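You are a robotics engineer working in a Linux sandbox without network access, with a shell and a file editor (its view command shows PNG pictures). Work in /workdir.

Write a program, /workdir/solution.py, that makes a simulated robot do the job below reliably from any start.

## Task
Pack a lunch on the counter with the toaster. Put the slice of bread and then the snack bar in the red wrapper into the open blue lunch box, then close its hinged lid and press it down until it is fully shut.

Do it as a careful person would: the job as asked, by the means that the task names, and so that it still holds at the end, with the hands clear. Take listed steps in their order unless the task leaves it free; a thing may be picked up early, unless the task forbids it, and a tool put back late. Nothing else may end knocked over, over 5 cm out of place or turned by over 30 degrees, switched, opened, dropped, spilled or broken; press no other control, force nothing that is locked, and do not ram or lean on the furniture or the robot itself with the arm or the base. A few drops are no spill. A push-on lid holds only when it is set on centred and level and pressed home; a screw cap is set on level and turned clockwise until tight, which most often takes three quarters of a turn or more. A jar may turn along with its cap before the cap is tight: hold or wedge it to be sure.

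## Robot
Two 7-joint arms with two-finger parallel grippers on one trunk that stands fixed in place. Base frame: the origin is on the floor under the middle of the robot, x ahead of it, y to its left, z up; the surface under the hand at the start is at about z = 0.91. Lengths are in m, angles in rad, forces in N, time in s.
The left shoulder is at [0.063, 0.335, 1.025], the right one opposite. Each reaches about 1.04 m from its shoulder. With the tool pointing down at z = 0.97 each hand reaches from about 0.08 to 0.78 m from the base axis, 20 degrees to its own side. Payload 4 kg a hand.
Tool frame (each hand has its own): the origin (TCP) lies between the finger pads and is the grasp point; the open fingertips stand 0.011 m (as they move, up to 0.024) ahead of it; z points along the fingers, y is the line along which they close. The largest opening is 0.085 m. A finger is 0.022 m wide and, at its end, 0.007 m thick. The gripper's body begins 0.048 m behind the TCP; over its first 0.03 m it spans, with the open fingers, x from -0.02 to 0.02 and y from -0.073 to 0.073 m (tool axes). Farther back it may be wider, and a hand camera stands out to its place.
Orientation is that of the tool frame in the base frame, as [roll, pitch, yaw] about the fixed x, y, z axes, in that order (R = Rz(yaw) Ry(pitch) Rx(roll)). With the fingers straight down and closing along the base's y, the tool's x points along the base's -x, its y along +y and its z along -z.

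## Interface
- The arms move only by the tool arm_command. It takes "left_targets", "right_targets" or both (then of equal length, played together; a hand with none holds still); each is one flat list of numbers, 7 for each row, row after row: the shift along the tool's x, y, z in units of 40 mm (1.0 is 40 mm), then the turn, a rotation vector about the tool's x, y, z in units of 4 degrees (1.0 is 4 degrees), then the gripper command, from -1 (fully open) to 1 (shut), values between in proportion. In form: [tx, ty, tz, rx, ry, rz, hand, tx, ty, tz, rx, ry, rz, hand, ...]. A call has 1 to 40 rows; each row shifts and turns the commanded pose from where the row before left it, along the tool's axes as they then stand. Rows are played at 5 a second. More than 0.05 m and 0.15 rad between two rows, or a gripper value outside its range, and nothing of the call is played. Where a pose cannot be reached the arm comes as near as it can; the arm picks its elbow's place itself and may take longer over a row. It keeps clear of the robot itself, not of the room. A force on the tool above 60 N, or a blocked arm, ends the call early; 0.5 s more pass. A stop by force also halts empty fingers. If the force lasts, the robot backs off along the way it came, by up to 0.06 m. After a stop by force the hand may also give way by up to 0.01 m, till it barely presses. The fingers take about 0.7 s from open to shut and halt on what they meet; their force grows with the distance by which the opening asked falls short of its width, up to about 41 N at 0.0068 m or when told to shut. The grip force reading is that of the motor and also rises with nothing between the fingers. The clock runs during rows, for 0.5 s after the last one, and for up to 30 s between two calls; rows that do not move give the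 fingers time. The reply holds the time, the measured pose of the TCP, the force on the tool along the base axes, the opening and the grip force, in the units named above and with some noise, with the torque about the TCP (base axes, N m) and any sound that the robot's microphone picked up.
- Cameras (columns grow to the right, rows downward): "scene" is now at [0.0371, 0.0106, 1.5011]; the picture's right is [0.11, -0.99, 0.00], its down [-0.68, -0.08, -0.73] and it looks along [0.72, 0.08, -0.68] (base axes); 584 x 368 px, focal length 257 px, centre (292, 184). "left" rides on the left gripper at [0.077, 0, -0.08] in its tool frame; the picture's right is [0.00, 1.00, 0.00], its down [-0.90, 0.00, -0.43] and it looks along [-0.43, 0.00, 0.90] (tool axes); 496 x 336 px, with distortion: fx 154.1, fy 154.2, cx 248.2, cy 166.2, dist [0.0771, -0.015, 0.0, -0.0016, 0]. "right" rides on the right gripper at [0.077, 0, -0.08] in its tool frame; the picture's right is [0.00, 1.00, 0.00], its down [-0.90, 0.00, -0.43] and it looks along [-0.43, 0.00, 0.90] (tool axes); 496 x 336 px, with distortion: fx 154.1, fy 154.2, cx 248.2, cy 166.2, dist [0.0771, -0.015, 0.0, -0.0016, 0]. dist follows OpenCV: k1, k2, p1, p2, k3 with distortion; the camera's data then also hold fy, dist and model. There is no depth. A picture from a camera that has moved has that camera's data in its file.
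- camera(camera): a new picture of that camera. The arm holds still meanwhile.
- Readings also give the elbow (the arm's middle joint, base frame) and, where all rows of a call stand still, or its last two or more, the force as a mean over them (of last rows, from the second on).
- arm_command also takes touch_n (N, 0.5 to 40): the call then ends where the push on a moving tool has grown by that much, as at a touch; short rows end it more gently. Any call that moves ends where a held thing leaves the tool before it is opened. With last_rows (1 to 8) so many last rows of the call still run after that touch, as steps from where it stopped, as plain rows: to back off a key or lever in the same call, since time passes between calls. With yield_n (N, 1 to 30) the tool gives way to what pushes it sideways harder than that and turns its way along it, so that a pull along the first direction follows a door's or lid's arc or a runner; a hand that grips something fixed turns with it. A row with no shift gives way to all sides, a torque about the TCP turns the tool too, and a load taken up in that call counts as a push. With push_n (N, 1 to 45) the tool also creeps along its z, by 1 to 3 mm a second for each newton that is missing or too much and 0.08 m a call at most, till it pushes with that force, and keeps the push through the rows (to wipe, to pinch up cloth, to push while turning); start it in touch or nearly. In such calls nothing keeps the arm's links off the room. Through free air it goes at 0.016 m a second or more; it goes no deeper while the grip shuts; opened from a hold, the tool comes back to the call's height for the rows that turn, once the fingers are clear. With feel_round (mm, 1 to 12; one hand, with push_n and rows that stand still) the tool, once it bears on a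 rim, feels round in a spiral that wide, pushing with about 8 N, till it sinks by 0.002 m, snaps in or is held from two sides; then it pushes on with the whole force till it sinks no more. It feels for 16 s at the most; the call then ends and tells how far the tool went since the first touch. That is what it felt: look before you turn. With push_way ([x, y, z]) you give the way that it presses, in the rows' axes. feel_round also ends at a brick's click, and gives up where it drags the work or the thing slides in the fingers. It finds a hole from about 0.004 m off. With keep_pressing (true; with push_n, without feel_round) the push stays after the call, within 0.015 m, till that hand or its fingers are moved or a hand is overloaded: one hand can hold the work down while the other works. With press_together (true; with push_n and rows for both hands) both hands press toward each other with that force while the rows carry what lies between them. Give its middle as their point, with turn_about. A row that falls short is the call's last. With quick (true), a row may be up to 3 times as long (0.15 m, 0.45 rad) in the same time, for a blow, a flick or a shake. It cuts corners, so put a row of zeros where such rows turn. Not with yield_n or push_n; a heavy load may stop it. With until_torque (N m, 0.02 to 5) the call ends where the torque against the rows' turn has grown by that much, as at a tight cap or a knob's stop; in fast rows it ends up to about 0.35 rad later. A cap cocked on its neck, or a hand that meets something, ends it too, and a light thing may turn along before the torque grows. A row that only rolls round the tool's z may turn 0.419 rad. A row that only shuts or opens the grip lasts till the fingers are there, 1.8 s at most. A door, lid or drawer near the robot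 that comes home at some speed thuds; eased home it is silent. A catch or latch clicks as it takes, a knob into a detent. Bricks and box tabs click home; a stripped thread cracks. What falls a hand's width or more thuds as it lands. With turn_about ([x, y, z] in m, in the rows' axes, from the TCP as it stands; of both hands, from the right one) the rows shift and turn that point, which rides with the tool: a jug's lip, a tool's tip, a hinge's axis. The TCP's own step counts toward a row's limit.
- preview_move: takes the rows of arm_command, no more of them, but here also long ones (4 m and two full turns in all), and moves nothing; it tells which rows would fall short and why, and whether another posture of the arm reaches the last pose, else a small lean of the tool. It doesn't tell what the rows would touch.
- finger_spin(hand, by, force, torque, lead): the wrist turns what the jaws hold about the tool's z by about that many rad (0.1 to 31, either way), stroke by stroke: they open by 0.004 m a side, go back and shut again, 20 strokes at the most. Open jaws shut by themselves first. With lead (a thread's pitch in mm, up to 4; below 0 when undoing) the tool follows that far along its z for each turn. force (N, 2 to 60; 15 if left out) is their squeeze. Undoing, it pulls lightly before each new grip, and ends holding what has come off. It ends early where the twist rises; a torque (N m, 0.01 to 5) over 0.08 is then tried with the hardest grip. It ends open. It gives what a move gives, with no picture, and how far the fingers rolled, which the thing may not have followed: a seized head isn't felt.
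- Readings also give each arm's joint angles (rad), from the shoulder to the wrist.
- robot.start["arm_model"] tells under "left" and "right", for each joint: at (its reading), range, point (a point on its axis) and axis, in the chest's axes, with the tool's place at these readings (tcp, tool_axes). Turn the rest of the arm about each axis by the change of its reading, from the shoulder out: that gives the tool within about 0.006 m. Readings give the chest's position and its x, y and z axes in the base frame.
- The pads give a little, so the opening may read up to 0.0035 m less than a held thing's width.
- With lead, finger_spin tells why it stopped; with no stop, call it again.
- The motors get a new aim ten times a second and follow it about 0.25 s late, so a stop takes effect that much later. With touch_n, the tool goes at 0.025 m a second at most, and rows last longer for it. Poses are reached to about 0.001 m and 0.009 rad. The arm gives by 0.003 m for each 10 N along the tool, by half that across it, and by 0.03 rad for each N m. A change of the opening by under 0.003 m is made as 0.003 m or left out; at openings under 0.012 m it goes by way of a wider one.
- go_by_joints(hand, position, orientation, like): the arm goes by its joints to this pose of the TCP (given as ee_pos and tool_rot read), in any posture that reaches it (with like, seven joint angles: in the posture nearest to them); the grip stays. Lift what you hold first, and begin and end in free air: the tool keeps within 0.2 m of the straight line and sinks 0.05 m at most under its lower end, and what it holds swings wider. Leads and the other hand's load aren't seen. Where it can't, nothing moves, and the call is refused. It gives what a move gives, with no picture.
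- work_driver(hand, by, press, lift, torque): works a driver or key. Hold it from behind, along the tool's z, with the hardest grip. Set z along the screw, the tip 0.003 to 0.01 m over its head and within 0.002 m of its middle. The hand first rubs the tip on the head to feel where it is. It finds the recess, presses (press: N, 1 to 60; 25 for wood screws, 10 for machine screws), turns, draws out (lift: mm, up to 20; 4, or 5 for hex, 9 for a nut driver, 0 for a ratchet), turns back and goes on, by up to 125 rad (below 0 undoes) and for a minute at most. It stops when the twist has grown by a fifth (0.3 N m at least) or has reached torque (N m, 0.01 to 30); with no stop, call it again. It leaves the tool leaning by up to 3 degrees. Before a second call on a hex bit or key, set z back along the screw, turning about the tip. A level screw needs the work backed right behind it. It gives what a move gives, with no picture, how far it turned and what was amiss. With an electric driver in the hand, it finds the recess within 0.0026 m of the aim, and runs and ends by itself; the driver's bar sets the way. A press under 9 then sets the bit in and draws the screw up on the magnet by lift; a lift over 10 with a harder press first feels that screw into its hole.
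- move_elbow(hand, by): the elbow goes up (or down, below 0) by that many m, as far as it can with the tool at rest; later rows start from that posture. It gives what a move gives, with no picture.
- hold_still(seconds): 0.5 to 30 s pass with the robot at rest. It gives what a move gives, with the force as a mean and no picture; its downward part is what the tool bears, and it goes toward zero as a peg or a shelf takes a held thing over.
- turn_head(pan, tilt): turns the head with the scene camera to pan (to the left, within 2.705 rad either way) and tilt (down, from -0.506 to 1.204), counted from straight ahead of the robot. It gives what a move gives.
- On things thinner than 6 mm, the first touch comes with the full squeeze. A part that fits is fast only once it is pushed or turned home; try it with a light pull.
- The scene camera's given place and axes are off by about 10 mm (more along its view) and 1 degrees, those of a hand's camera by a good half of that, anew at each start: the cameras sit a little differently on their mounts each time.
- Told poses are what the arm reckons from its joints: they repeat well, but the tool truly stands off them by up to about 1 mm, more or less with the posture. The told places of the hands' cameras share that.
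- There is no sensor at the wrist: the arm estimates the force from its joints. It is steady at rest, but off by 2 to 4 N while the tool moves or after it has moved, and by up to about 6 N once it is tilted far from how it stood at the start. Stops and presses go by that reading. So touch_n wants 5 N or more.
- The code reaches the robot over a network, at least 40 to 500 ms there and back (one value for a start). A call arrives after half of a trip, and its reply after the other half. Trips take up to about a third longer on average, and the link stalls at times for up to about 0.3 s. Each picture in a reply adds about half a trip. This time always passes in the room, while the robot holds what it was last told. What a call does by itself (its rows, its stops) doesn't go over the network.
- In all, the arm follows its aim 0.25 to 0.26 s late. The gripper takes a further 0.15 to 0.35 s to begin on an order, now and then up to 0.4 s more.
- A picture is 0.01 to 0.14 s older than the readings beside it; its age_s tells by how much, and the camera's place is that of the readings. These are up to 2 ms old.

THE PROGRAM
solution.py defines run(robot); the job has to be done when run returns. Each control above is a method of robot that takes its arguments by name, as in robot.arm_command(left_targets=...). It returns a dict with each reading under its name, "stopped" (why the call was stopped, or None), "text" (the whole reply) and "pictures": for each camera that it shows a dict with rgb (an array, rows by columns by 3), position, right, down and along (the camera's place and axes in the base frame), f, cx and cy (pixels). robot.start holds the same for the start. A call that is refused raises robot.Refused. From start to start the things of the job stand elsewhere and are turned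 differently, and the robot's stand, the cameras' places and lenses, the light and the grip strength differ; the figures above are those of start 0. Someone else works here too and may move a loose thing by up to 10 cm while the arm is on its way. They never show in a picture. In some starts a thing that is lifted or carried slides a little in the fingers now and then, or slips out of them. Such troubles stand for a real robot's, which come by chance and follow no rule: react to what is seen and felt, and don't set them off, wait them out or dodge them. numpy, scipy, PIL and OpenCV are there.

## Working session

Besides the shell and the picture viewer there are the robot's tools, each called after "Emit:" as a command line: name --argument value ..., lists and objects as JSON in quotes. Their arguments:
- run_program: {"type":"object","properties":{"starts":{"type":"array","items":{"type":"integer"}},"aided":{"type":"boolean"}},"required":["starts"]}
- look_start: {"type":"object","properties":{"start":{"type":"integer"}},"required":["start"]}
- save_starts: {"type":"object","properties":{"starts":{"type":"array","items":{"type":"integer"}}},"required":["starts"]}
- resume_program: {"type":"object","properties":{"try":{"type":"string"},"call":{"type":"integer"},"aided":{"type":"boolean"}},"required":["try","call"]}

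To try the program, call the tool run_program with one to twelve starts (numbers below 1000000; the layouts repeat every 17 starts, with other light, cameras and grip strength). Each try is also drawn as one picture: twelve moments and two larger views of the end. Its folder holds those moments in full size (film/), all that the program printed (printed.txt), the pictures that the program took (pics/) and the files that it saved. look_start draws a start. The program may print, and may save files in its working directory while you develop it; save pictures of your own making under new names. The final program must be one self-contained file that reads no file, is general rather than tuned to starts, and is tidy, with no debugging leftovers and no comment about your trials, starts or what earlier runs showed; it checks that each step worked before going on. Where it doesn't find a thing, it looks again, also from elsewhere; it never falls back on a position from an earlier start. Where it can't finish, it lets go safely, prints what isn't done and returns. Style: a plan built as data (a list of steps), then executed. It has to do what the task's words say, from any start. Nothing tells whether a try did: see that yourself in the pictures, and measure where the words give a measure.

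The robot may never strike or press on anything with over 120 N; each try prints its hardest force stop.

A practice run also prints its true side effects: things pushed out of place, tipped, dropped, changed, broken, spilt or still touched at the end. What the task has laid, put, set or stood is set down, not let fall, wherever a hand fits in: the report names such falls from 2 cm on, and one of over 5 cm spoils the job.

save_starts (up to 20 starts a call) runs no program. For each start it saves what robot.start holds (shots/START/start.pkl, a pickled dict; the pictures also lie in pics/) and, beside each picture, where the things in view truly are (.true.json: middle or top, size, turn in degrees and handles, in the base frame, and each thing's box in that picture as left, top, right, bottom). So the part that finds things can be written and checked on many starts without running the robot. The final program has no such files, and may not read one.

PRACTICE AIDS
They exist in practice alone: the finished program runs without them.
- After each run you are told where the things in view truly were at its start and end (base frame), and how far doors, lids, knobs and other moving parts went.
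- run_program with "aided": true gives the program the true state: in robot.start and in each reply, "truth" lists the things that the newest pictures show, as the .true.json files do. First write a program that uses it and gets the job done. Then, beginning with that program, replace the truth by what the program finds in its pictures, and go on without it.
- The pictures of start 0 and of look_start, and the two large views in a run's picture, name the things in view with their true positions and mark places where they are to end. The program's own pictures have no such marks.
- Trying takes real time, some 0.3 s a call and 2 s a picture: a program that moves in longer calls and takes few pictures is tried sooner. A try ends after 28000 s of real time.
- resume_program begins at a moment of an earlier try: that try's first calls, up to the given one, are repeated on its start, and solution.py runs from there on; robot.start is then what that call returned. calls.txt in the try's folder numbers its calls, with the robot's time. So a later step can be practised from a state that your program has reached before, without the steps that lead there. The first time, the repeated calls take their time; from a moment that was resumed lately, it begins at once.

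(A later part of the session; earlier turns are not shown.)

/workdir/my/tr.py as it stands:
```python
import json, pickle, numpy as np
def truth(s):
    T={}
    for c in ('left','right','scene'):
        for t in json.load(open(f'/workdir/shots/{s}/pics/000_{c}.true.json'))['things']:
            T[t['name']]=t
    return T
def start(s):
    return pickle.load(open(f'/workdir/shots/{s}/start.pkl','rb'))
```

```bash
cd /workdir; cat src/c_motion.py src/d_room.py
```

```text
# ---------------------------------------------------------------- planning and playing motions

@dataclass
class Leg:
    """A stretch of the tool's way."""
    name: str
    goals: list
    step: float = 0.03          # m for each row
    touches: tuple = ()         # solids that the pads and the load may touch
    load: np.ndarray = None     # balls (x, y, z, radius; tool axes) of what is held or dragged
    solids: list = None         # in place of the room's solids, where those move along


@dataclass
class Motion:
    """One way of doing something: a hand, its first pose, and the legs from there."""
    hand: str
    start: Pose
    legs: list
    cost: float = 0.0
    grip: tuple = None          # how the hand holds what the motion picks up
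    posture: np.ndarray = None

    def part(self, *names):
        return [leg for leg in self.legs if leg.name in names]


def shortfall(value, wanted):
    """0 at or above the wanted value, rising to 1 at zero."""
    return np.clip(1 - value / wanted, 0, None) ** 2


class Body:
    """The robot's two arms: picks motions that fit the room, and plays them."""

    def __init__(self, robot, room):
        self.robot, self.room = robot, room
        self.reading = robot.start
        self.arms = {hand: Arm(robot.start, hand) for hand in HANDS}
        self.width = {hand: min(robot.start[hand + "_width"], OPEN) for hand in HANDS}
        self.rng = np.random.default_rng(0)
        head = np.array(robot.start["pictures"]["scene"]["position"])
        self.trunk = [block("robot", head, np.eye(3), (-0.2, -0.07, -0.05), (0, 0.07, 0.05), 0.04),
                      rod("robot", np.array([-0.12, 0, 0.7]), np.array([-0.12, 0, head[2]]), 0.07),
                      block("robot", np.zeros(3), np.eye(3), (-0.4, -0.5, 0), (0.2, 0.5, 0.78)),
                      block("behind", np.zeros(3), np.eye(3), (-2, -2, 0), (-0.4, 2, 3))]

    def pose(self, hand):
        axes = Rotation.from_euler("xyz", self.reading[hand + "_tool_rot"]).as_matrix()
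        return Pose(np.array(self.reading[hand + "_ee_pos"]), axes, self.width[hand])

    def posture(self, hand):
        return np.array(self.reading[hand + "_joint angles"])

    def is_parked(self, hand):
        return self.arms[hand].apart(self.posture(hand), Arm.PARKED) < 0.04

    def robot_solids(self, hand, other_parked=True):
        other = HANDS[1 - HANDS.index(hand)]
        arm = self.arms[other]
        return self.trunk + arm.solids(Arm.PARKED if other_parked else self.posture(other))

    # -- choosing

    def choose(self, motions, from_here=False, enough=5):
        """The cheapest of the motions that the arm can follow with room to spare, or None."""
        room, best, found, fitting = self.room.solids(), None, 0, []
        for motion in motions:
            keys = [motion.start] + [goal for leg in motion.legs for goal in leg.goals]
            if self.arms[motion.hand].in_reach(keys):
                fitting.append(replace(motion, cost=motion.cost + 0.3 * self.is_parked(motion.hand)))
        fitting.sort(key=lambda motion: motion.cost)
        for motion in fitting:
            if found >= enough or (best and motion.cost >= best.cost):
                break
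            motion, poses = self.rate_tool(motion, room)
            if motion.cost < (best.cost if best else np.inf):
                motion = self.rate_arm(motion, poses, room, from_here)
                found += bool(np.isfinite(motion.cost))
                if motion.cost < (best.cost if best else np.inf):
                    best = motion
        return best

    def rate_tool(self, motion, room):
        """Add the cost of the hand's and its load's nearness to things."""
        robot = self.robot_solids(motion.hand) + [self.arms[motion.hand].foot()]
        poses, least = [motion.start], np.inf
        for leg in motion.legs or [Leg("stay", [motion.start])]:
            way = poses[-1:] + interpolate(poses[-1], leg.goals, 0.02)
            places, axes = np.array([p.place for p in way]), np.array([p.axes for p in way])
            solids = (leg.solids or room) + robot
            untouched = [solid for solid in solids if solid.name not in leg.touches]

            def gaps(balls, solids):
                points = places[:, None] + balls[..., :3] @ axes.transpose(0, 2, 1)
                return clearance(points, balls[..., 3], solids).min(1)

            hand = np.array([hand_balls(p.width) for p in way])
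            gap = np.minimum(gaps(hand[:, :PAD_BALLS], untouched), gaps(hand[:, PAD_BALLS:], solids))
            if leg.load is not None:
                load = gaps(leg.load, untouched)
                gap = np.minimum(gap, load + max(0, 0.006 - load[0]))
            least = min(least, gap[1:].min())
            if least < 0.003:
                return replace(motion, cost=np.inf), poses
            poses += way[1:]
        return replace(motion, cost=motion.cost + 2 * shortfall(least, 0.025)), poses

    def rate_arm(self, motion, poses, room, from_here):
        """Find the posture from which the arm follows the poses most easily, and add its cost."""
        arm, now = self.arms[motion.hand], self.posture(motion.hand)
        firsts = now[None] if from_here else arm.postures(motion.start, now, self.rng)
        track, alive = [firsts], np.arange(len(firsts))
        for pose in poses:
            if not len(alive):
                return replace(motion, cost=np.inf)
            before = track[-1][alive]
            q, error = arm.solve(before, pose, 3)
            track.append(track[-1].copy())
            track[-1][alive] = q
            alive = alive[(error < 0.002) & (arm.margin(q) > 0.1) & (np.abs(q - before).max(1) < 0.4)]
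        if not len(alive):
            return replace(motion, cost=np.inf)
        track = np.array(track)[:, alive]
        solids = room + self.robot_solids(motion.hand)
        gap = arm.link_gap(track[::2].reshape(-1, 7), solids).reshape(-1, len(alive)).min(0)
        costs = (2 * shortfall(arm.margin(track).min(0), 0.45) + 2 * shortfall(gap, 0.06)
                 + 0.15 * np.abs(track[0] - now).max(1) + 0.03 * np.abs(track[0] - now).sum(1)
                 + 0.02 * np.abs(np.diff(track, axis=0)).sum((0, 2)))
        costs[gap < 0.015] = np.inf
        return replace(motion, cost=motion.cost + costs.min(), posture=track[0, costs.argmin()])

    def route(self, hand, goal):
        """Postures that lead to the goal on straight lines in joint space, clear of everything."""
        arm, start, width = self.arms[hand], self.posture(hand), self.width[hand]
        solids = self.room.solids() + self.robot_solids(hand, other_parked=False)
        ends = np.array([start, goal])
        end_gaps = np.minimum(arm.gap(ends, width, solids) - 0.003, 0.035)

        def free(a, b):
            q = np.linspace(a, b, int(np.abs(b - a).sum() / 0.05) + 2)
            from_ends = np.abs(q[:, None] - ends).max(2)
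            wanted = np.minimum((end_gaps + 0.05 * from_ends).min(1), 0.035)
            return (arm.gap(q, width, solids) >= wanted).all()

        if free(start, goal):
            return [goal]
        trees = [[[start]], [[goal]]]
        for attempt in range(1500):
            growing, other = trees[attempt % 2], trees[1 - attempt % 2]
            aim = start + (goal - start) * self.rng.uniform() + self.rng.normal(0, 0.3 + attempt / 500, 7)
            aim = np.clip(aim, arm.low + 0.15, arm.high - 0.15)
            branch = min(growing, key=lambda way: np.linalg.norm(way[-1] - aim))
            aim = branch[-1] + (aim - branch[-1]) / max(1, np.abs(aim - branch[-1]).max() / 0.7)
            if not free(branch[-1], aim):
                continue
            growing.append(branch + [aim])
            meeting = min(other, key=lambda way: np.linalg.norm(way[-1] - aim))
            if free(aim, meeting[-1]):
                way = (growing[-1] + meeting[::-1])[::1 if attempt % 2 == 0 else -1]
                stops, i = [], 0
                while i < len(way) - 1:
                    i = next(j for j in range(len(way) - 1, i, -1) if j == i + 1 or free(way[i], way[j]))
                    stops.append(way[i])
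                return stops
        raise Setback("no free way for the arm")

    # -- moving

    def travel(self, hand, goal):
        """Go through free air to a posture."""
        arm = self.arms[hand]
        for stop in self.route(hand, goal):
            now = self.posture(hand)
            for q in np.linspace(now, stop, int(np.ceil(np.abs(stop - now).max() / 0.8)) + 1)[1:]:
                tcp, tool = arm.forward(q[None])[:2]
                try:
                    self.reading = self.robot.go_by_joints(
                        hand=hand, position=tcp[0].tolist(), like=q.tolist(),
                        orientation=Rotation.from_matrix(tool[0]).as_euler("xyz").tolist())
                except self.robot.Refused as refusal:
                    raise Setback(f"a move was refused: {refusal}")
                if self.reading["stopped"] or arm.apart(self.posture(hand), q) > 0.05:
                    raise Setback(f"the arm did not arrive: {self.reading['stopped']}")

    def park(self, hand):
        if not self.is_parked(hand):
            self.travel(hand, Arm.PARKED)

    def reach(self, motion):
        """Bring the hand to the first pose of a motion, with the other arm out of the way."""
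        hand = motion.hand
        self.park(HANDS[1 - HANDS.index(hand)])
        if np.abs(motion.posture - self.posture(hand)).max() > 0.12:
            self.travel(hand, motion.posture)
        now = self.pose(hand)
        if (now.width != motion.start.width or np.linalg.norm(now.place - motion.start.place) > 0.001
                or np.linalg.norm(turn_between(now.axes, motion.start.axes)) > 0.01):
            self.follow(hand, Leg("start", [motion.start] * 2))

    def send(self, hand, poses, **options):
        """Play up to 40 poses as rows and return the reply."""
        rows, before = [], self.pose(hand)
        for pose in poses:
            rows += [*(before.axes.T @ (pose.place - before.place) / 0.04),
                     *(turn_between(before.axes, pose.axes) / (4 * DEG)),
                     np.clip(1 - 2 * pose.width / OPEN, -1, 1)]
            before = pose
        try:
            self.reading = self.robot.arm_command(**{hand + "_targets": [float(x) for x in rows]}, **options)
        except self.robot.Refused as refusal:
            raise Setback(f"a move was refused: {refusal}")
        self.width[hand] = poses[-1].width
        return self.reading

    def follow(self, hand, *legs, **options):
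        """Play legs to their end, or raise a Setback."""
        poses = [self.pose(hand)]
        for leg in legs:
            poses += interpolate(poses[-1], leg.goals, leg.step)
        for i in range(1, len(poses), 40):
            part = poses[i:i + 40]
            reply, now = self.send(hand, part, **options), self.pose(hand)
            if (reply["stopped"] or np.linalg.norm(now.place - part[-1].place) > 0.005
                    or np.linalg.norm(turn_between(now.axes, part[-1].axes)) > 0.05):
                raise Setback(f"the move '{legs[-1].name}' ended early: {reply['stopped']}")

    def jaws(self, hand, width):
        """Set the opening and return what it then reads."""
        return self.send(hand, [self.pose(hand)._replace(width=width)] * 4)[hand + "_width"]


# ---------------------------------------------------------------- what is known of the room

class Spot(NamedTuple):
    """Where a thing stands: the middle of its foot, and its turn about the vertical."""
    place: np.ndarray
    yaw: float

    @property
    def axes(self):
        return spin(UP, self.yaw)

    def at(self, local):
        return self.place + np.asarray(local) @ self.axes.T

    def local(self, points):
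        return (points - self.place) @ self.axes

    def solid(self, name, size, radius=0.0):
        return block(name, self.place, self.axes, size * (-0.5, -0.5, 0), size * (0.5, 0.5, 1), radius)


def lid_frame(box, angle):
    """The hinge's middle and the lid's axes; the lid lies along their -y, its back is toward z."""
    return box.at(HINGE), box.axes @ spin((1, 0, 0), -angle)


@dataclass
class Room:
    corner: Spot = None         # the counter's front left corner, x leading in from its front edge
    toaster: Spot = None
    fruit: Spot = None
    bread: Spot = None
    bar: Spot = None
    box: Spot = None
    lid: float = 105 * DEG
    held: str = None            # the name of what a hand holds

    def solids(self):
        if self.corner is None:
            return [block("counter", np.zeros(3), np.eye(3), (0.22, -2, 0), (2, 2, TOP + 0.19)),
                    block("cabinet", np.zeros(3), np.eye(3), (0.47, -2, TOP + 0.49), (2, 2, 3))]
        fixed = (("counter", (0, -0.65, -1), (1, 0, 0)),
                 ("hob", (0, 0, -1), (1, 2, 0.003)),
                 ("hob", (-0.07, 0, -1), (0, 2, -0.03)),
                 ("pans", (0.03, 0.22, 0), (1, 2, 0.15)),
                 ("wall", (0.59, -1, -1), (1, 2, 2)),
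                 ("cabinet", (0.2, -1, 0.49), (1, -0.05, 2)),
                 ("hood", (0.05, -1, 0.72), (1, 2, 2)))
        solids = [block(name, self.corner.place, self.corner.axes, low, high) for name, low, high in fixed]
        for name, size, spare in (("toaster", TOASTER_SIZE + (0.04, 0, 0), 0.01), ("bread", BREAD_SIZE, 0),
                                  ("fruit", np.array([0.03, 0.03, 0.033]), 0.017), ("bar", BAR_SIZE, 0)):
            if getattr(self, name) is not None and name != self.held:
                solids.append(getattr(self, name).solid(name, size, spare))
        if self.box is not None:
            for side in (-1, 1):
                for middle, size in (((side * 0.101, 0, 0), (0.008, 0.138, 0.043)),
                                     ((0, side * 0.066, 0), (0.21, 0.008, 0.043))):
                    solids.append(Spot(self.box.at(middle), self.box.yaw).solid("box", np.array(size)))
            solids.append(block("lid", *lid_frame(self.box, self.lid),
                                (-0.106, -LID_REACH - 0.003, 0), (0.106, 0, LID_DEPTH)))
        return solids
```

```bash
cd /workdir; cat src/h_moves.py; cat my/t6.py; cat my/dv.py
```

```text
# ---------------------------------------------------------------- the ways of doing each thing

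AZIMUTHS = np.arange(0, 360, 30) * DEG
ROLLS = np.array([0, 90, -90, 180]) * DEG
HAND_CAMERA = np.array([0.077, 0.0, -0.08])
OVERHANG = 0.037                # of the slice beyond the counter's edge, when it is taken
SLICE_GRIP, BAR_GRIP = 0.010, 0.031
UNDER = ("counter", "hob")


def attitudes(pitches):
    """(cost, tool axes) for tools pitched down at these angles; the first angle is the best."""
    for pitch, azimuth in product(pitches, AZIMUTHS):
        for roll in ROLLS[:1] if pitch == 90 else ROLLS:
            yield abs(pitch - pitches[0]) / 100, pointing(azimuth, pitch * DEG, roll)


def carried(pose, points, radius):
    """Balls round points, in the axes of the tool that carries them."""
    return np.column_stack([(points - pose.place) @ pose.axes, np.full(len(points), radius)])


def lookouts(room, points, distance, avoid=()):
    """Poses from which a hand camera looks down on the points, away from camera places already used."""
    middle, solids = points.mean(0), [s for s in room.solids() if s.name in ("lid", "toaster")]
    for cost, axes in attitudes((75, 60, 45)):
        pose = Pose(middle, axes, OPEN).backed(distance)
        eye = pose.place + axes @ HAND_CAMERA
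        rays = points + np.linspace(0.1, 1, 20)[:, None, None] * (eye - points)
        hidden = (clearance(rays, 0, solids).min(0) < 0).mean()
        cost += 4 * hidden + 3 * (1 - unit(eye - middle)[2])
        if all(np.linalg.norm(eye - place) > 0.08 for place in avoid):
            yield from (Motion(hand, pose, [], cost) for hand in HANDS)


def drags(bread, goal, depth):
    """Ways to slide the slice to a spot with two fingertips on top of it."""
    height = bread.place[2] + BREAD_SIZE[2]
    turn = wrap(goal.yaw - bread.yaw)
    cover = np.array(list(product(np.linspace(-0.043, 0.043, 4), np.linspace(-0.039, 0.039, 4), [0.0])))
    along = goal.local(bread.place)
    for end_yaw, via in product((0, np.pi), (None, (along[0], 0, 0), (0, along[1], 0))):
        def tips(place, part):
            axes = pointing(goal.yaw + end_yaw - turn * (1 - part), np.pi / 2)
            return by_tips(np.array([*place[:2], height - depth]), axes, 0.045)

        first, last = tips(bread.place, 0), tips(goal.place, 1)
        middle = tips(bread.place + (goal.place - bread.place) / 3, 0) if via is None else tips(goal.at(via), 0)
        load = carried(first, bread.at(cover), 0.014)
        touches = UNDER + ("bread",) + ("box",) * bool(bread.place[2] > TOP)
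        legs = [Leg("lower", [first.shifted(0.008 * UP)], 0.015, touches),
                Leg("touch", [first], 0.003, touches),
                Leg("drag", [middle, last], 0.006, touches, load),
                Leg("rise", [last.shifted(0.01 * UP), last.shifted(0.08 * UP)], 0.015, touches)]
        yield from (Motion(hand, first.shifted(0.07 * UP), legs, 0.3 * (via is not None)) for hand in HANDS)


class Edgewise(NamedTuple):
    """How a slice lies at the counter's edge."""
    near: np.ndarray            # the middle of the side that faces the robot
    azimuth: float              # from there into the slice
    length: float
    overhang: float


def edgewise(bread, corner):
    quarter = int(np.round((corner.yaw - bread.yaw) / (np.pi / 2)))
    azimuth, length = bread.yaw + quarter * np.pi / 2, 0.099 if quarter % 2 else BREAD_SIZE[0]
    near = bread.place - heading(azimuth) * length / 2
    return Edgewise(near, float(wrap(azimuth)), length, -corner.local(near)[0])


class SliceGrip(NamedTuple):
    """The slice held by its faces: the hand is rolled to one side and skewed about the pads' normal."""
    hand: str
    roll: float
    skew: float
    length: float
    DEPTH = 0.026

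    def pose(self, far, azimuth, slope, pitch, width, lean=0.0):
        """The hand when the slice rises at a slope from its far edge; the pads are at a pitch."""
        square = spin(heading(azimuth), lean) @ pointing(azimuth, pitch, self.roll)
        near = far + spin(heading(azimuth), lean) @ (np.sin(slope) * UP - np.cos(slope) * heading(azimuth)) * (
            self.length - 0.004)
        return by_lower_tip(near + self.DEPTH * square[:, 2], square @ spin((0, 1, 0), self.skew), width)

    def load(self):
        """Balls round the slice as it hangs from the fingers."""
        pose = self.pose(np.zeros(3), 0, 75 * DEG, 50 * DEG, SLICE_GRIP)
        points = product([-0.012], (-0.034, 0, 0.034), np.linspace(0.02, self.length - 0.02, 3))
        return carried(pose, np.array(list(points)), 0.021)


def carries(start, end, box, name, load):
    """(cost, leg) for ways from a pose to one over the box: straight, round the lid, or over it."""
    risen = start.shifted(UP * max(0, end.place[2] - start.place[2]))
    gates = [end.shifted(box.axes @ by) for by in ((0.18, 0, 0), (-0.18, 0, 0))]
    ways = [(0, [risen]), *((0.4, [risen, gate]) for gate in gates),
            (0.9, [risen.shifted(0.135 * UP), end.shifted(0.135 * UP)])]
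    if np.linalg.norm((end.place - start.place)[:2]) < 0.04:
        ways = [(0, [])]
    return [(cost, Leg("carry", goals + [end], 0.02, (name,), load)) for cost, goals in ways]


def lays(grip, start, box, leans=(0,)):
    """(cost, legs) for ways to carry the slice from a pose and lay it down along the box."""
    for end, lean in product((0, np.pi), leans):
        azimuth = box.yaw + end
        far = box.place + 0.078 * heading(azimuth) + (FLOOR - TOP) * UP

        def at(slope, pitch, width, lean=lean):
            return grip.pose(far, azimuth, slope * DEG, pitch * DEG, width, lean * DEG)

        flat = at(17, 65, 0.045)
        drawn = flat.shifted(-0.024 * heading(azimuth))
        legs = [Leg("lower", [at(70, 55, SLICE_GRIP)], 0.008, UNDER),
                Leg("slope", [at(slope, 55, SLICE_GRIP) for slope in (65, 60, 55, 50, 45)], 0.02, UNDER),
                Leg("open", [at(45, 55, width) for width in np.linspace(0.016, 0.045, 6)], 0.02, UNDER),
                Leg("flatten", [at(45 - 2.8 * i, 55 + i, 0.045) for i in range(1, 11)], 0.02, UNDER),
                Leg("draw", [drawn], 0.004, UNDER),
                Leg("leave", [drawn.backed(0.05), drawn.backed(0.1).shifted(0.03 * UP)], 0.015, UNDER)]
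        for cost, carry in carries(start, at(70, 55, SLICE_GRIP).shifted(0.075 * UP), box, "bread", grip.load()):
            yield cost + abs(lean) / 8, [carry] + legs


def scoops(room, bread):
    """Ways to take the overhanging slice, each with a way on into the box."""
    edge = edgewise(bread, room.corner)
    far = edge.near + (edge.length - 0.004) * heading(edge.azimuth)
    below = -0.008 * pointing(edge.azimuth, 45 * DEG)[:, 0]
    ahead = pointing(edge.azimuth, 45 * DEG)[:, 2]
    touches = UNDER + ("bread",)
    for roll, skew in product((-90 * DEG, 90 * DEG), np.array([0, 12, -12, 24, -24]) * DEG):
        grip = SliceGrip(None, roll, skew, edge.length)

        def at(slope, width):
            return grip.pose(far, edge.azimuth, slope * DEG, 45 * DEG, width)

        under = at(0, 0.065).shifted(below)
        clear = at(35, SLICE_GRIP).shifted(0.05 * UP + 0.04 * heading(edge.azimuth))
        legs = [Leg("enter", [under], 0.01, ("bread",)),
                Leg("lift", [at(slope, 0.065) for slope in np.linspace(3, 35, 12)], 0.02, ("bread",)),
                Leg("close", [at(35, w) for w in (*np.linspace(0.059, 0.018, 8), *[SLICE_GRIP] * 4)], 0.02, touches),
                Leg("clear", [clear], 0.01, touches)]
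        for (cost, onward), hand in product(lays(grip, clear, room.box), HANDS):
            yield Motion(hand, under.shifted(-0.06 * ahead), legs + onward, cost + abs(skew), grip._replace(hand=hand))


class BarGrip(NamedTuple):
    """The bar held by its sides: the middle of its foot and its axes, in the tool's axes."""
    hand: str
    place: np.ndarray
    axes: np.ndarray

    def pose(self, spot, width=BAR_GRIP):
        axes = spot.axes @ self.axes.T
        return Pose(spot.place - axes @ self.place, axes, width)

    def load(self):
        points = np.array([(x, 0, 0.0105) for x in np.linspace(-0.046, 0.046, 5)])
        return np.column_stack([self.place + points @ self.axes.T, np.full(5, 0.019)])


def set_downs(grip, start, goals, box):
    """(cost, legs) for ways to carry the bar from a pose to one of the goals, given as (cost, spot)."""
    for (cost, goal), end in product(goals, (0, np.pi)):
        down = grip.pose(Spot(goal.place, goal.yaw + end))
        opened, touches = down._replace(width=0.05), UNDER + ("bread", "bar")
        legs = [Leg("lower", [down.shifted(0.012 * UP)], 0.01, touches), Leg("set", [down], 0.003, touches),
                Leg("open", [down._replace(width=0.038)] * 3 + [opened] * 2, 0.02, touches),
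                Leg("leave", [opened.shifted(0.04 * UP), opened.shifted(0.05 * UP).backed(0.06)], 0.015, touches)]
        over = down.shifted((TOP + 0.078 - goal.place[2]) * UP)
        for extra, carry in carries(start, over, box, "bar", grip.load()):
            yield cost + extra, [carry] + legs


def bar_picks(room, goals):
    """Ways to take the bar, each with a way on to one of the goals."""
    bar, touches = room.bar, UNDER + ("bar",) + ("bread",) * bool(room.bar.place[2] > TOP)
    for pitch, end, roll, along in product((90, 75, 60, 48), (0, np.pi), (0, np.pi), (0, 0.02, -0.02)):
        if pitch == 90 and roll:
            continue
        axes, slant = pointing(bar.yaw + end, pitch * DEG, roll), np.cos(pitch * DEG)
        tips = bar.at((along, 0, 0.0035 + 0.011 * slant)) + 0.008 * slant * heading(bar.yaw + end)
        shut = by_tips(tips, axes, BAR_SIZE[1])._replace(width=BAR_GRIP)
        around, lifted = shut._replace(width=0.054), shut.shifted(0.035 * UP)
        grip = BarGrip(None, (bar.place - shut.place) @ axes, axes.T @ bar.axes)
        legs = [Leg("lower onto", [around.shifted(0.025 * UP)], 0.015, touches),
                Leg("straddle", [around], 0.005, touches),
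                Leg("close", [shut._replace(width=0.04)] * 2 + [shut] * 4, 0.02, touches),
                Leg("lift", [lifted], 0.008, touches)]
        start = around.shifted(0.04 * UP).backed(0.04)
        for (cost, onward), hand in product(set_downs(grip, lifted, goals, room.box), HANDS):
            yield Motion(hand, start, legs + onward, cost + (90 - pitch) / 100 + 25 * abs(along),
                         grip._replace(hand=hand))


def lid_pushes(room):
    """Ways to push the lid over with the shut fingertips from behind."""
    angles = np.linspace(room.lid, max(room.lid - 65 * DEG, 12 * DEG), 6)
    rooms = [replace(room, lid=angle).solids() for angle in angles]
    for (cost, axes), aside in product(attitudes((55, 40, 70)), (0, 0.05, -0.05)):
        def behind(angle, gap):
            hinge, lid = lid_frame(room.box, angle)
            return by_tips(hinge + lid @ (aside, -0.118, LID_DEPTH + gap), axes, SHUT)

        near, last = behind(room.lid, 0.035), behind(angles[-1], 0.008)
        legs = [Leg("enter", [near], 0.015), Leg("meet", [behind(room.lid, 0.008)], 0.006, ("lid",))]
        legs += [Leg("push", [behind(angle, 0.008)], 0.006, ("lid",), None, solids)
                 for angle, solids in zip(angles[1:], rooms[1:])]
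        legs.append(Leg("leave", [last.shifted(0.03 * UP).backed(0.07)], 0.02, ("lid",), None, rooms[-1]))
        back = lid_frame(room.box, room.lid)[1][:, 2]
        cost += 6 * abs(aside) + 3 * max(0, axes[:, 2] @ back)
        yield from (Motion(hand, near.backed(0.06), legs, cost) for hand in HANDS)


def lid_presses(room):
    """Ways to set the shut fingertips on the lid, near its catch."""
    hinge, lid = lid_frame(room.box, room.lid)
    for cost, axes in attitudes((90, 78, 66, 55)):
        near = by_tips(hinge + lid @ (0, -0.12, LID_DEPTH + 0.014), axes, SHUT)
        legs = [Leg("lower", [near], 0.01, ("lid",)), Leg("press", [near.shifted(-0.02 * UP)], 0.01, ("lid",))]
        yield from (Motion(hand, near.backed(0.08), legs, 2 * cost) for hand in HANDS)

from dv import *
from tr import truth,start
YAW={0:-13,3:0,7:146,8:-171,9:-24,11:82}
class FR:
    def __init__(s,st): s.start=st
def setup(s):
    T=truth(s); d=tcorner(T)
    c=np.array(T['slice of bread']['corners']); e=c[0]-c[1]
    room=Room(corner=Spot(np.array([0.328,0.16,TOP])+d,0),toaster=Spot(np.array([0.712,-0.25,TOP])+d,0),fruit=tspot(T,'lime'),bar=tspot(T,'snack bar'),box=tspot(T,'lunch box'),bread=Spot(tbread(T).place,YAW.get(s,np.arctan2(e[1],e[0])/DEG)*DEG))
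    st=dict(start(s)); B=Body(FR(st),room); st['right_joint angles']=Arm.PARKED
    return room,B
def desc(m,B):
    if m is None: return 'NONE'
    z=m.start.axes[:,2]
    return f"{m.hand[0]} c{m.cost:.2f} az{np.arctan2(z[1],z[0])/DEG:.0f} p{-np.arcsin(z[2])/DEG:.0f}"+(f" sk{m.grip.skew/DEG:.0f} r{m.grip.roll/DEG:.0f}" if isinstance(m.grip,SliceGrip) else '')+(f" n{len(m.part('carry')[0].goals)}" if m.part('carry') else '')
if __name__=='__main__':
  for s in map(int,sys.argv[1:]) if len(sys.argv)>1 else range(17):
    room,B=setup(s); out=[]; t=time.time()
    for y in (-0.07,-0.12):
        g=Spot(room.corner.at((0.0565-OVERHANG,y,0)),room.bread.yaw-wrap(room.bread.yaw,np.pi))
        out.append('drag '+desc(B.choose(drags(room.bread,g,0.0025)),B)); b0=room.bread; room.bread=g
        out.append('scoop '+desc(B.choose(scoops(room,g)),B)); room.bread=b0
    t1=time.time()-t; room.bread=None
    goals=[(abs(y)*10+abs(a),Spot(room.box.at((0,y,0.017)),room.box.yaw+a)) for y in (-0.01,-0.025) for a in (0,0.25,-0.25)]
    out.append('bar '+desc(B.choose(bar_picks(room,goals)),B)); t2=time.time()-t; room.bar=None
    out.append('look '+desc(B.choose(lookouts(room,room.box.at(rounded(0.09,0.055,0.01,0.016)),0.17)),B))
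    out.append('lid '+desc(B.choose(lid_pushes(room)),B)); room.lid=0.045
    out.append('press '+desc(B.choose(lid_presses(room)),B))
    print(s,' | '.join(out),f'{t1:.0f} {t2:.0f} {time.time()-t:.0f}s',flush=True)
import sys, pickle, glob, time, os
sys.path.insert(0,'/workdir/my')
_src='/workdir/src/'
for _f in sorted(glob.glob(_src+'[a-y]_*.py')):
    exec(compile(open(_f).read(),_f,'exec'))
np.set_printoptions(precision=4, suppress=True, linewidth=170)
def logs(pat='*'):
    return sorted(glob.glob(f'/workdir/runs/{pat}/log.pkl'))
def shots_of(f):
    L=pickle.load(open(f,'rb')); S=[]
    for e in L:
        s=Shot(e['cam'],e['pic']); s.pose=Pose(*e['poses'][e['cam']]) if e['cam']!='scene' else None; s.tag=e['tag']; s.truth=e['truth']; S.append(s)
    return S
def show(ims,cols,scale=1,f='/workdir/my/z.png'):
    ims=[cv2.cvtColor(i,cv2.COLOR_GRAY2RGB) if i.ndim==2 else i for i in ims]
    h=max(i.shape[0] for i in ims); w=max(i.shape[1] for i in ims)
    ims=[np.pad(i,((0,h-i.shape[0]),(0,w-i.shape[1]),(0,0))) for i in ims]
    while len(ims)%cols: ims.append(ims[0]*0)
    im=np.vstack([np.hstack(ims[i:i+cols]) for i in range(0,len(ims),cols)])
    if scale!=1: im=cv2.resize(im,None,fx=scale,fy=scale,interpolation=cv2.INTER_CUBIC if scale>1 else cv2.INTER_AREA)
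    cv2.imwrite(f,im[...,::-1])

def calibrated(f):
    S=shots_of(f); c=f.replace('log.pkl','mount.pkl')
    if not os.path.exists(c): pickle.dump(calibrate([s for s in S if s.tag in('start','s','parked')],(0.55,-0.1))[0],open(c,'wb'))
    M=pickle.load(open(c,'rb'))
    for s in S:
        s.correct(M[s.camera])
        if s.pose: s.blank_fingers(s.pose)
    return S
def tspot(T,n):
    return Spot(np.array([*T[n]['centre'][:2],TOP]),T[n].get('yaw',0)*DEG)
def tbread(T):
    t=T['slice of bread']; return Spot(np.array([*t['centre'][:2],TOP]),0)
def tcorner(T):
    k=T['toaster browning dial']['centre']; return np.array([k[0]-0.571,k[1]+0.28,0]).round(2)
def err(m,T,n,per=2*np.pi):
    sp=getattr(m,'spot',m)
    if sp is None: return '-'
    t=tspot(T,n); d=(sp.place-t.place)*1000
    if n=='slice of bread': d=d@sp.axes
    if n=='lunch box': d=d@t.axes
    return f"({d[0]:.1f} {d[1]:.1f} {wrap(sp.yaw-t.yaw,per)/DEG:.1f}d"+(f" o{m.overlap:.2f} v{m.in_view:.2f})" if hasattr(m,'spot') else ')')
```

```bash
cd /workdir; cat src/e_shot.py src/f_calib.py src/g_find.py
```

```text
# ---------------------------------------------------------------- pictures

class Shot:
    """A picture together with the camera that took it."""

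    def __init__(self, camera, picture, mount=np.zeros(6)):
        self.camera, self.rgb = camera, np.ascontiguousarray(picture["rgb"])
        self.focal = np.array([picture["f"], picture.get("fy", picture["f"])])
        self.centre = np.array([picture["cx"], picture["cy"]]) - 0.5
        self.bend = np.array(picture.get("dist", np.zeros(5)), float)
        self.told_place = np.array(picture["position"], float)
        told = np.column_stack([picture["right"], picture["down"], picture["along"]])
        self.told_axes = Rotation.from_matrix(told).as_matrix()
        self.correct(mount)
        self.clear = np.ones(self.rgb.shape[:2], np.uint8)

    def correct(self, mount):
        """Apply the camera's mounting error: a shift and a turn, both in its own axes."""
        self.place = self.told_place + self.told_axes @ mount[:3]
        self.axes = self.told_axes @ Rotation.from_rotvec(mount[3:]).as_matrix()

    def pixels(self, points):
        seen = (points - self.place) @ self.axes
        flat = seen[..., :2] / np.maximum(seen[..., 2:], 0.005)
        x, y = flat[..., 0], flat[..., 1]
        k1, k2, p1, p2, k3 = self.bend
        r2 = np.minimum(x * x + y * y, 4)
        bent = flat * (1 + r2 * (k1 + r2 * (k2 + r2 * k3)))[..., None]
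        x, y = np.clip(x, -2, 2), np.clip(y, -2, 2)
        bent += np.stack([2 * p1 * x * y + p2 * (r2 + 2 * x * x), p1 * (r2 + 2 * y * y) + 2 * p2 * x * y], -1)
        return np.clip(self.centre + self.focal * bent, -5000, 5000)

    def on_level(self, pixels, height):
        """The points at a height that pixels show."""
        flat = cv2.undistortPoints(((pixels - self.centre) / self.focal).reshape(-1, 1, 2), np.eye(3), self.bend)
        rays = np.column_stack([flat[:, 0], np.ones(len(flat))]) @ self.axes.T
        return self.place + rays * (height - self.place[2]) / np.minimum(rays[:, 2:], -1e-3)

    def sample(self, image, points):
        """An image of this shot, read where the points (rows by columns by 3) fall; 0 outside it."""
        return cv2.remap(image, self.pixels(points).astype(np.float32), None, cv2.INTER_LINEAR)

    def silhouette(self, parts):
        """The pixels that convex parts, each given by its corners, cover."""
        canvas = np.zeros(self.clear.shape, np.uint8)
        for part in parts:
            cv2.fillConvexPoly(canvas, cv2.convexHull(np.int32(np.round(self.pixels(part) * 16))), 1, cv2.LINE_8, 4)
        return canvas

    def share_in_view(self, points):
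        return float(self.sample(self.clear * 255, points[None]).mean() / 255)

    def blank(self, points):
        """Mark the part of the picture that a convex body covers as telling nothing."""
        self.clear &= 1 - self.silhouette([points])

    def blank_fingers(self, pose):
        corners = np.array(list(product((-1, 1), repeat=3)))
        balls = hand_balls(pose.width)[:PAD_BALLS + 20]
        cubes = pose.place + (balls[:, None, :3] + corners * (balls[:, None, 3:] * 0.8 + 0.002)) @ pose.axes.T
        for i, side in product(range(0, len(balls) - 8, 4), (0, 1)):
            self.blank(cubes[i + side:i + 8:2].reshape(-1, 3))
        self.blank(pose.place + (corners * (0.022, 0.06, 0.015) + (0, 0, -0.058)) @ pose.axes.T)


def level_grid(middle, half, cell, height):
    """A square grid of points on a level; rows run along x, columns along y."""
    steps = np.arange(-half, half + cell / 2, cell)
    x, y = np.meshgrid(middle[0] + steps, middle[1] + steps, indexing="ij")
    return np.stack([x, y, np.full_like(x, height)], -1)


# ---------------------------------------------------------------- calibration on the wood grain

def bare_wood(shot):
    """Where a shot shows bare wood."""
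    hue, saturation, value = cv2.split(cv2.cvtColor(cv2.blur(shot.rgb, (3, 3)), cv2.COLOR_RGB2HSV))
    warm = (hue > 4) & (hue < 29) & (saturation > 50) & (value > 50)
    return np.uint8(warm)


def grain_matches(shots, middle, reach):
    """Pairs of pixels in two shots that show the same patch of grain, with how sharply they match."""
    cell, half = 0.002, 14
    grid = level_grid(middle, 0.36, cell, TOP)
    grains, usable = [], []
    for shot in shots:
        wood = shot.sample(bare_wood(shot) * 255, grid) > 250
        grey = np.log(shot.sample(shot.rgb[..., 1].astype(np.float32), grid) + 10) * wood
        local = cv2.GaussianBlur(grey, (0, 0), 5) / (cv2.GaussianBlur(np.float32(wood), (0, 0), 5) + 1e-3)
        grains.append(cv2.GaussianBlur(np.clip(grey - local, -0.15, 0.15) * wood, (0, 0), 1.2))
        usable.append(cv2.blur(np.float32(wood), (2 * half + 5,) * 2) > 0.98)
    matches, wide = [], half + reach
    lattice = range(wide, len(grid) - wide, 16)
    for a, b in product(range(len(shots)), repeat=2):
        found = []
        for row, col in product(lattice, lattice) if a < b else ():
            if not (usable[a][row, col] and usable[b][row, col]):
                continue
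            score = cv2.matchTemplate(grains[b][row - wide:row + wide + 1, col - wide:col + wide + 1],
                                      grains[a][row - half:row + half + 1, col - half:col + half + 1],
                                      cv2.TM_CCOEFF_NORMED)
            i, j = np.unravel_index(score.argmax(), score.shape)
            if score[i, j] < 0.7 or not (0 < i < 2 * reach and 0 < j < 2 * reach):
                continue
            s = score[i - 1:i + 2, j - 1:j + 2].astype(float)
            twist = (s[0, 2] + s[2, 0] - s[0, 0] - s[2, 2]) / 4
            bend = np.array([[2 * s[1, 1] - s[0, 1] - s[2, 1], twist], [twist, 2 * s[1, 1] - s[1, 0] - s[1, 2]]])
            if np.linalg.eigvalsh(bend)[0] > 0.004:
                offset = (i - reach, j - reach) + np.linalg.solve(bend, [s[2, 1] - s[0, 1], s[1, 2] - s[1, 0]]) / 2
                found.append((grid[row, col], grid[row, col] + np.append(offset * cell, 0),
                              np.linalg.cholesky(bend / np.trace(bend))))
        if found:
            here, there, sharpness = map(np.array, zip(*found))
            matches.append((shots[a], shots[a].pixels(here), shots[b], shots[b].pixels(there), sharpness))
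    return matches


def calibrate(shots, middle):
    """Each camera's mounting error, such that all shots agree on where the counter's grain lies."""
    cameras = HANDS + ("scene",)
    spread = np.concatenate([np.repeat([0.006, 0.6 * DEG], 3) * (2 if c == "scene" else 1) for c in cameras])

    def misfit(errors):
        mounts = dict(zip(cameras, (errors * spread).reshape(-1, 6)))
        for shot in shots:
            shot.correct(mounts[shot.camera])
        apart = [np.einsum("ni,nij->nj", (a.on_level(in_a, TOP) - b.on_level(in_b, TOP))[:, :2], sharpness).ravel()
                 for a, in_a, b, in_b, sharpness in matches]
        return np.concatenate([*apart, errors * 0.0006])

    errors = np.zeros(len(spread))
    for reach, slack in ((20, 0.004), (8, 0.0015), (4, 0.0007)):
        matches = grain_matches(shots, middle, reach)
        errors = least_squares(misfit, errors, loss="cauchy", f_scale=slack, max_nfev=25).x
        left_over = misfit(errors)
    agreeing = (np.abs(left_over) < 0.001).sum() // 2
    return dict(zip(cameras, (errors * spread).reshape(-1, 6))), agreeing, len(left_over) // 2


# ---------------------------------------------------------------- finding things

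def rounded(half_x, half_y, radius, height):
    """The outline of a rectangle with round corners, at a height."""
    angles = np.arange(4)[:, None] * np.pi / 2 + np.linspace(0, np.pi / 2, 4)
    middles = np.array([[1, 1], [-1, 1], [-1, -1], [1, -1]])[:, None] * (half_x - radius, half_y - radius)
    flat = (middles + radius * np.stack([np.cos(angles), np.sin(angles)], -1)).reshape(-1, 2)
    return np.column_stack([flat, np.full(len(flat), height)])


# Shapes, as the corners of convex parts. The bread's x points to its domed end; its pale crumb lies off-centre.
TRAY = np.vstack([rounded(0.097, 0.061, 0.018, 0), rounded(0.104, 0.068, 0.02, 0.043)])
LID = np.vstack([rounded(0.104, 0.068, 0.02, 0), rounded(0.100, 0.064, 0.02, LID_DEPTH)]) - (0, HINGE[1], 0)
BAR = np.vstack([rounded(0.062, 0.017, 0.001, 0.0105), rounded(0.05, 0.014, 0.001, 0.021),
                 rounded(0.05, 0.014, 0.001, 0)])
CRUMB = [rounded(0.050, 0.042, 0.007, BREAD_SIZE[2]) + (-0.005, 0.003, 0),
         rounded(0.012, 0.012, 0.011, BREAD_SIZE[2]) + (0.033, 0.041, 0)]
TOASTER = np.vstack([rounded(0.135, 0.085, 0.04, 0), rounded(0.13, 0.08, 0.04, 0.18)])


def box_shape(spot, lid):
    hinge, axes = lid_frame(spot, lid)
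    return [spot.at(TRAY), hinge + LID @ axes.T]


def standing(x, y, yaw, rise=0.0):
    return Spot(np.array([x, y, TOP + rise]), float(wrap(yaw)))


def ramp(x, low, high):
    return np.clip((x - low) / (high - low), 0, 1).astype(np.float32)


def channels(shot):
    return cv2.split(cv2.GaussianBlur(shot.rgb.astype(np.float32), (0, 0), 0.7))


def blueness(shot):
    red, green, blue = channels(shot)
    return ramp((blue - np.maximum(red, green)) / (blue + red + 20), 0.02, 0.12)


def redness(shot):
    red, green, blue = channels(shot)
    return ramp((red - 2 * green + blue) / (red + green + 20), 0.12, 0.3) * (red > 1.3 * blue)


def greenness(shot):
    red, green, blue = channels(shot)
    return ramp((green - red) / (green + red + 20), -0.05, -0.01) * (green > 1.5 * blue + 10)


def darkness(shot):
    return ramp(channels(shot)[0], 120, 80) * (1 - blueness(shot))


def paleness(shot):
    """The share of blue in warm, light colours: higher on crumb than on crust or wood."""
    red, green, blue = channels(shot)
    return blue / (red + 10) * ((red > 70) & (red > blue) & (green > blue))


def outlines(mask):
    return cv2.findContours(np.uint8(mask), cv2.RETR_EXTERNAL, cv2.CHAIN_APPROX_SIMPLE)[0]


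def filled(outline, like):
    return cv2.drawContours(np.zeros(like.shape, np.float32), [outline], -1, 1, -1)


def patches(shot, mask, height, corner, least, most):
    """(place, outline) of each patch of a mask that lies over the counter or hob and has a fitting area."""
    found = []
    for outline in outlines(mask * shot.clear):
        if cv2.contourArea(outline) > 20:
            moments = cv2.moments(np.float32(shot.on_level(np.float64(outline[:, 0]), height)[:, :2]))
            if least < moments["m00"] < most:
                place = np.array([moments["m10"] / moments["m00"], moments["m01"] / moments["m00"], TOP])
                x, y, _ = corner.local(place)
                if -0.03 < x < 0.6 and -0.62 < y < 0.3:
                    found.append((place, outline))
    return found


class Match(NamedTuple):
    """A fitted shape, with how well it covers its mask and how much of it is in view."""
    spot: Spot = None
    overlap: float = 0.0
    in_view: float = 0.0
    lid: float = None


class Evidence:
    """Masks of a thing in some shots, against which shapes are scored."""

    def __init__(self, shots, masks):
        self.views = [(shot, mask * shot.clear) for shot, mask in zip(shots, masks)]

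    def overlap(self, parts):
        """Intersection over union of a shape's silhouette and the masks."""
        both = either = 0.0
        for shot, mask in self.views:
            canvas = shot.silhouette(parts) & shot.clear
            drawn = cv2.countNonZero(canvas)
            common = cv2.mean(mask, canvas)[0] * drawn
            both, either = both + common, either + drawn + cv2.sumElems(mask)[0] - common
        return both / max(either, 1)

    def fit(self, shape, guesses, steps, tries=1):
        """The parameters with which a shape covers the masks best, its overlap and its share in view."""
        def misfit(scaled):
            return -self.overlap(shape(*(scaled * steps)))

        def polish(scaled, size):
            simplex = scaled + size * np.vstack([np.zeros(len(steps)), np.eye(len(steps))])
            return minimize(misfit, scaled, method="Nelder-Mead",
                            options=dict(initial_simplex=simplex, xatol=size / 12, fatol=1, maxfev=150))

        ranked = sorted(np.array(guesses) / steps, key=misfit)[:tries]
        best = polish(min((polish(guess, 1.0) for guess in ranked), key=lambda r: r.fun).x, 0.3).x * steps
        parts = shape(*best)
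        return best, self.overlap(parts), max(shot.share_in_view(parts[0]) for shot, _ in self.views)


def find_corner(shots, middle):
    """The counter's front left corner: two straight edges that all shots show in the same place."""
    steps = np.arange(-0.45, 0.451, 0.002)
    flat = level_grid((0, 0), 0.45, 0.002, 0)
    images = [np.dstack([np.log(shot.rgb.astype(np.float32) + 20), cv2.erode(shot.clear, None, borderValue=0)])
              for shot in shots]

    def peak(strengths, wanted):
        profile = np.convolve(np.mean(strengths, 0), [0.25, 0.5, 0.25], "same") * wanted
        i = int(np.clip(profile.argmax(), 1, len(profile) - 2))
        before, top, after = profile[i - 1:i + 2]
        return top, i + 1, steps[i + 1] + 0.001 * (after - before) / (2 * top - before - after + 1e-9)

    def edges(yaw):
        frame, fronts, sides = standing(*middle[:2], yaw), [], []
        views = [shot.sample(image, frame.at(flat)) for shot, image in zip(shots, images)]
        for view in views:
            band = view[:, np.abs(steps) < 0.22]
            seen = band[2:, :, 3] * band[:-2, :, 3] > 0.99
            change = np.linalg.norm(band[2:, :, :3] - band[:-2, :, :3], axis=-1)
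            fronts.append(np.log(0.02 + ((np.minimum(change, 0.5) * seen).sum(1) + 1) / (seen.sum(1) + 20)) + 4)
        front, row, x = peak(fronts, steps[1:-1] < 0)
        for view in views:
            band = view[row + 10:row + 220]
            seen = band[:, 2:, 3] * band[:, :-2, 3] > 0.99
            sides.append(((band[:, :-2, 0] - band[:, 2:, 0]) * seen).sum(0) / (seen.sum(0) + 30))
        side, _, y = peak(sides, steps[1:-1] > 0)
        return front + side, Spot(frame.at((x, y, 0)), yaw)

    return max(map(edges, np.arange(-6, 6.1, 1.0) * DEG), key=lambda found: found[0])[1]


def find_toaster(shots, corner):
    """The big dark block on the counter."""
    masks = []
    for shot in shots:
        over_counter = corner.at(list(product((0.1, 0.6), (-0.6, -0.03), (0, 0.19))))
        zone = filled(cv2.convexHull(np.int32(shot.pixels(over_counter))), shot.clear)
        masks.append(darkness(shot) * zone)
    guesses = [corner.at((x, y, 0))[:2] for x in np.arange(0.15, 0.5, 0.04) for y in np.arange(-0.55, -0.1, 0.04)]
    best, *score = Evidence(shots, masks).fit(lambda x, y: [standing(x, y, corner.yaw).at(TOASTER)],
                                              guesses, np.array([0.02, 0.02]))
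    return Match(standing(*best, corner.yaw), *score)


def find_fruit(shot, corner):
    found = patches(shot, greenness(shot) > 0.5, TOP + 0.023, corner, 0.0006, 0.008)
    found = [(place, outline) for place, outline in found if corner.local(place)[1] < 0]
    return Spot(max(found, key=lambda patch: cv2.contourArea(patch[1]))[0], 0.0) if found else None


def find_box(shots, corner, near, lids):
    """The box, searched round a spot or (None) everywhere; with several lid angles, the angle is fitted too."""
    masks, places = [], []
    for shot in shots:
        blue = blueness(shot)
        found = patches(shot, blue > 0.5, TOP + 0.05, corner, 0.002, 1.0)
        places += [place for place, _ in found]
        masks.append(sum((filled(outline, blue) for _, outline in found), np.zeros_like(blue)))
    if not places:
        return Match()
    if near:
        guesses = [(*near.place[:2], near.yaw, lid) for lid in lids]
    else:
        offsets = np.array(list(product(np.arange(-0.09, 0.1, 0.03), repeat=2)))
        guesses = [(*place, yaw * DEG, lid) for place in np.median(places, 0)[:2] + offsets
                   for yaw in range(0, 360, 20) for lid in lids[:2]]
    free = 4 if len(lids) > 1 else 3
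    best, *score = Evidence(shots, masks).fit(
        lambda x, y, yaw, lid=lids[0]: box_shape(standing(x, y, yaw), lid),
        np.array(guesses)[:, :free], np.array([0.01, 0.01, 6 * DEG, 6 * DEG])[:free], 2 if near else 5)
    return Match(standing(*best[:3]), *score, best[3] if free == 4 else lids[0])


def find_bar(shot, corner, rise=0.0):
    red = cv2.morphologyEx(np.uint8(redness(shot) > 0.5), cv2.MORPH_CLOSE, np.ones((3, 3), np.uint8))
    matches = [Match()]
    for place, outline in patches(shot, red, TOP + rise + 0.012, corner, 0.0015, 0.01):
        best, *score = Evidence([shot], [filled(cv2.convexHull(outline), red)]).fit(
            lambda x, y, yaw: [standing(x, y, yaw, rise).at(BAR)],
            [(*place[:2], yaw * DEG) for yaw in range(0, 180, 10)], np.array([0.005, 0.005, 5 * DEG]))
        matches.append(Match(standing(*best, rise), *score))
    return max(matches, key=lambda match: match.overlap)


def find_bread(shot, corner, rise=0.0):
    pale, found = paleness(shot), []
    for level in np.arange(0.4, 0.8, 0.03):
        mask = cv2.morphologyEx(np.uint8(pale > level), cv2.MORPH_OPEN, np.ones((5, 5), np.uint8))
        for place, outline in patches(shot, mask, TOP + rise + BREAD_SIZE[2], corner, 0.004, 0.012):
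            patch = filled(outline, pale)
            inner, outer = (cv2.dilate(patch, np.ones((size, size), np.uint8)) for size in (5, 13))
            ring = pale[(outer > inner) & (shot.clear > 0)]
            if len(ring):
                found.append((np.percentile(pale[patch > 0], 20) / (np.percentile(ring, 80) + 0.01), place, patch))
    tried, matches = [], [Match()]
    for contrast, place, patch in sorted(found, key=lambda candidate: -candidate[0]):
        if contrast < 1.15 or any(np.linalg.norm(place - other) < 0.04 for other in tried):
            continue
        tried.append(place)
        crumb = np.median(pale[patch > 0])
        mask = ramp(pale, 0.74 * crumb, 0.86 * crumb) * cv2.dilate(patch, np.ones((7, 7), np.uint8))
        guesses = [(*standing(*place[:2], yaw).at((0.005, -0.003, 0))[:2], yaw) for yaw in np.arange(0, 360, 15) * DEG]
        best, *score = Evidence([shot], [mask]).fit(
            lambda x, y, yaw: [standing(x, y, yaw, rise).at(part) for part in CRUMB],
            guesses, np.array([0.005, 0.005, 5 * DEG]), 6)
        matches.append(Match(standing(*best, rise), *score))
    return max(matches, key=lambda match: match.overlap)
```

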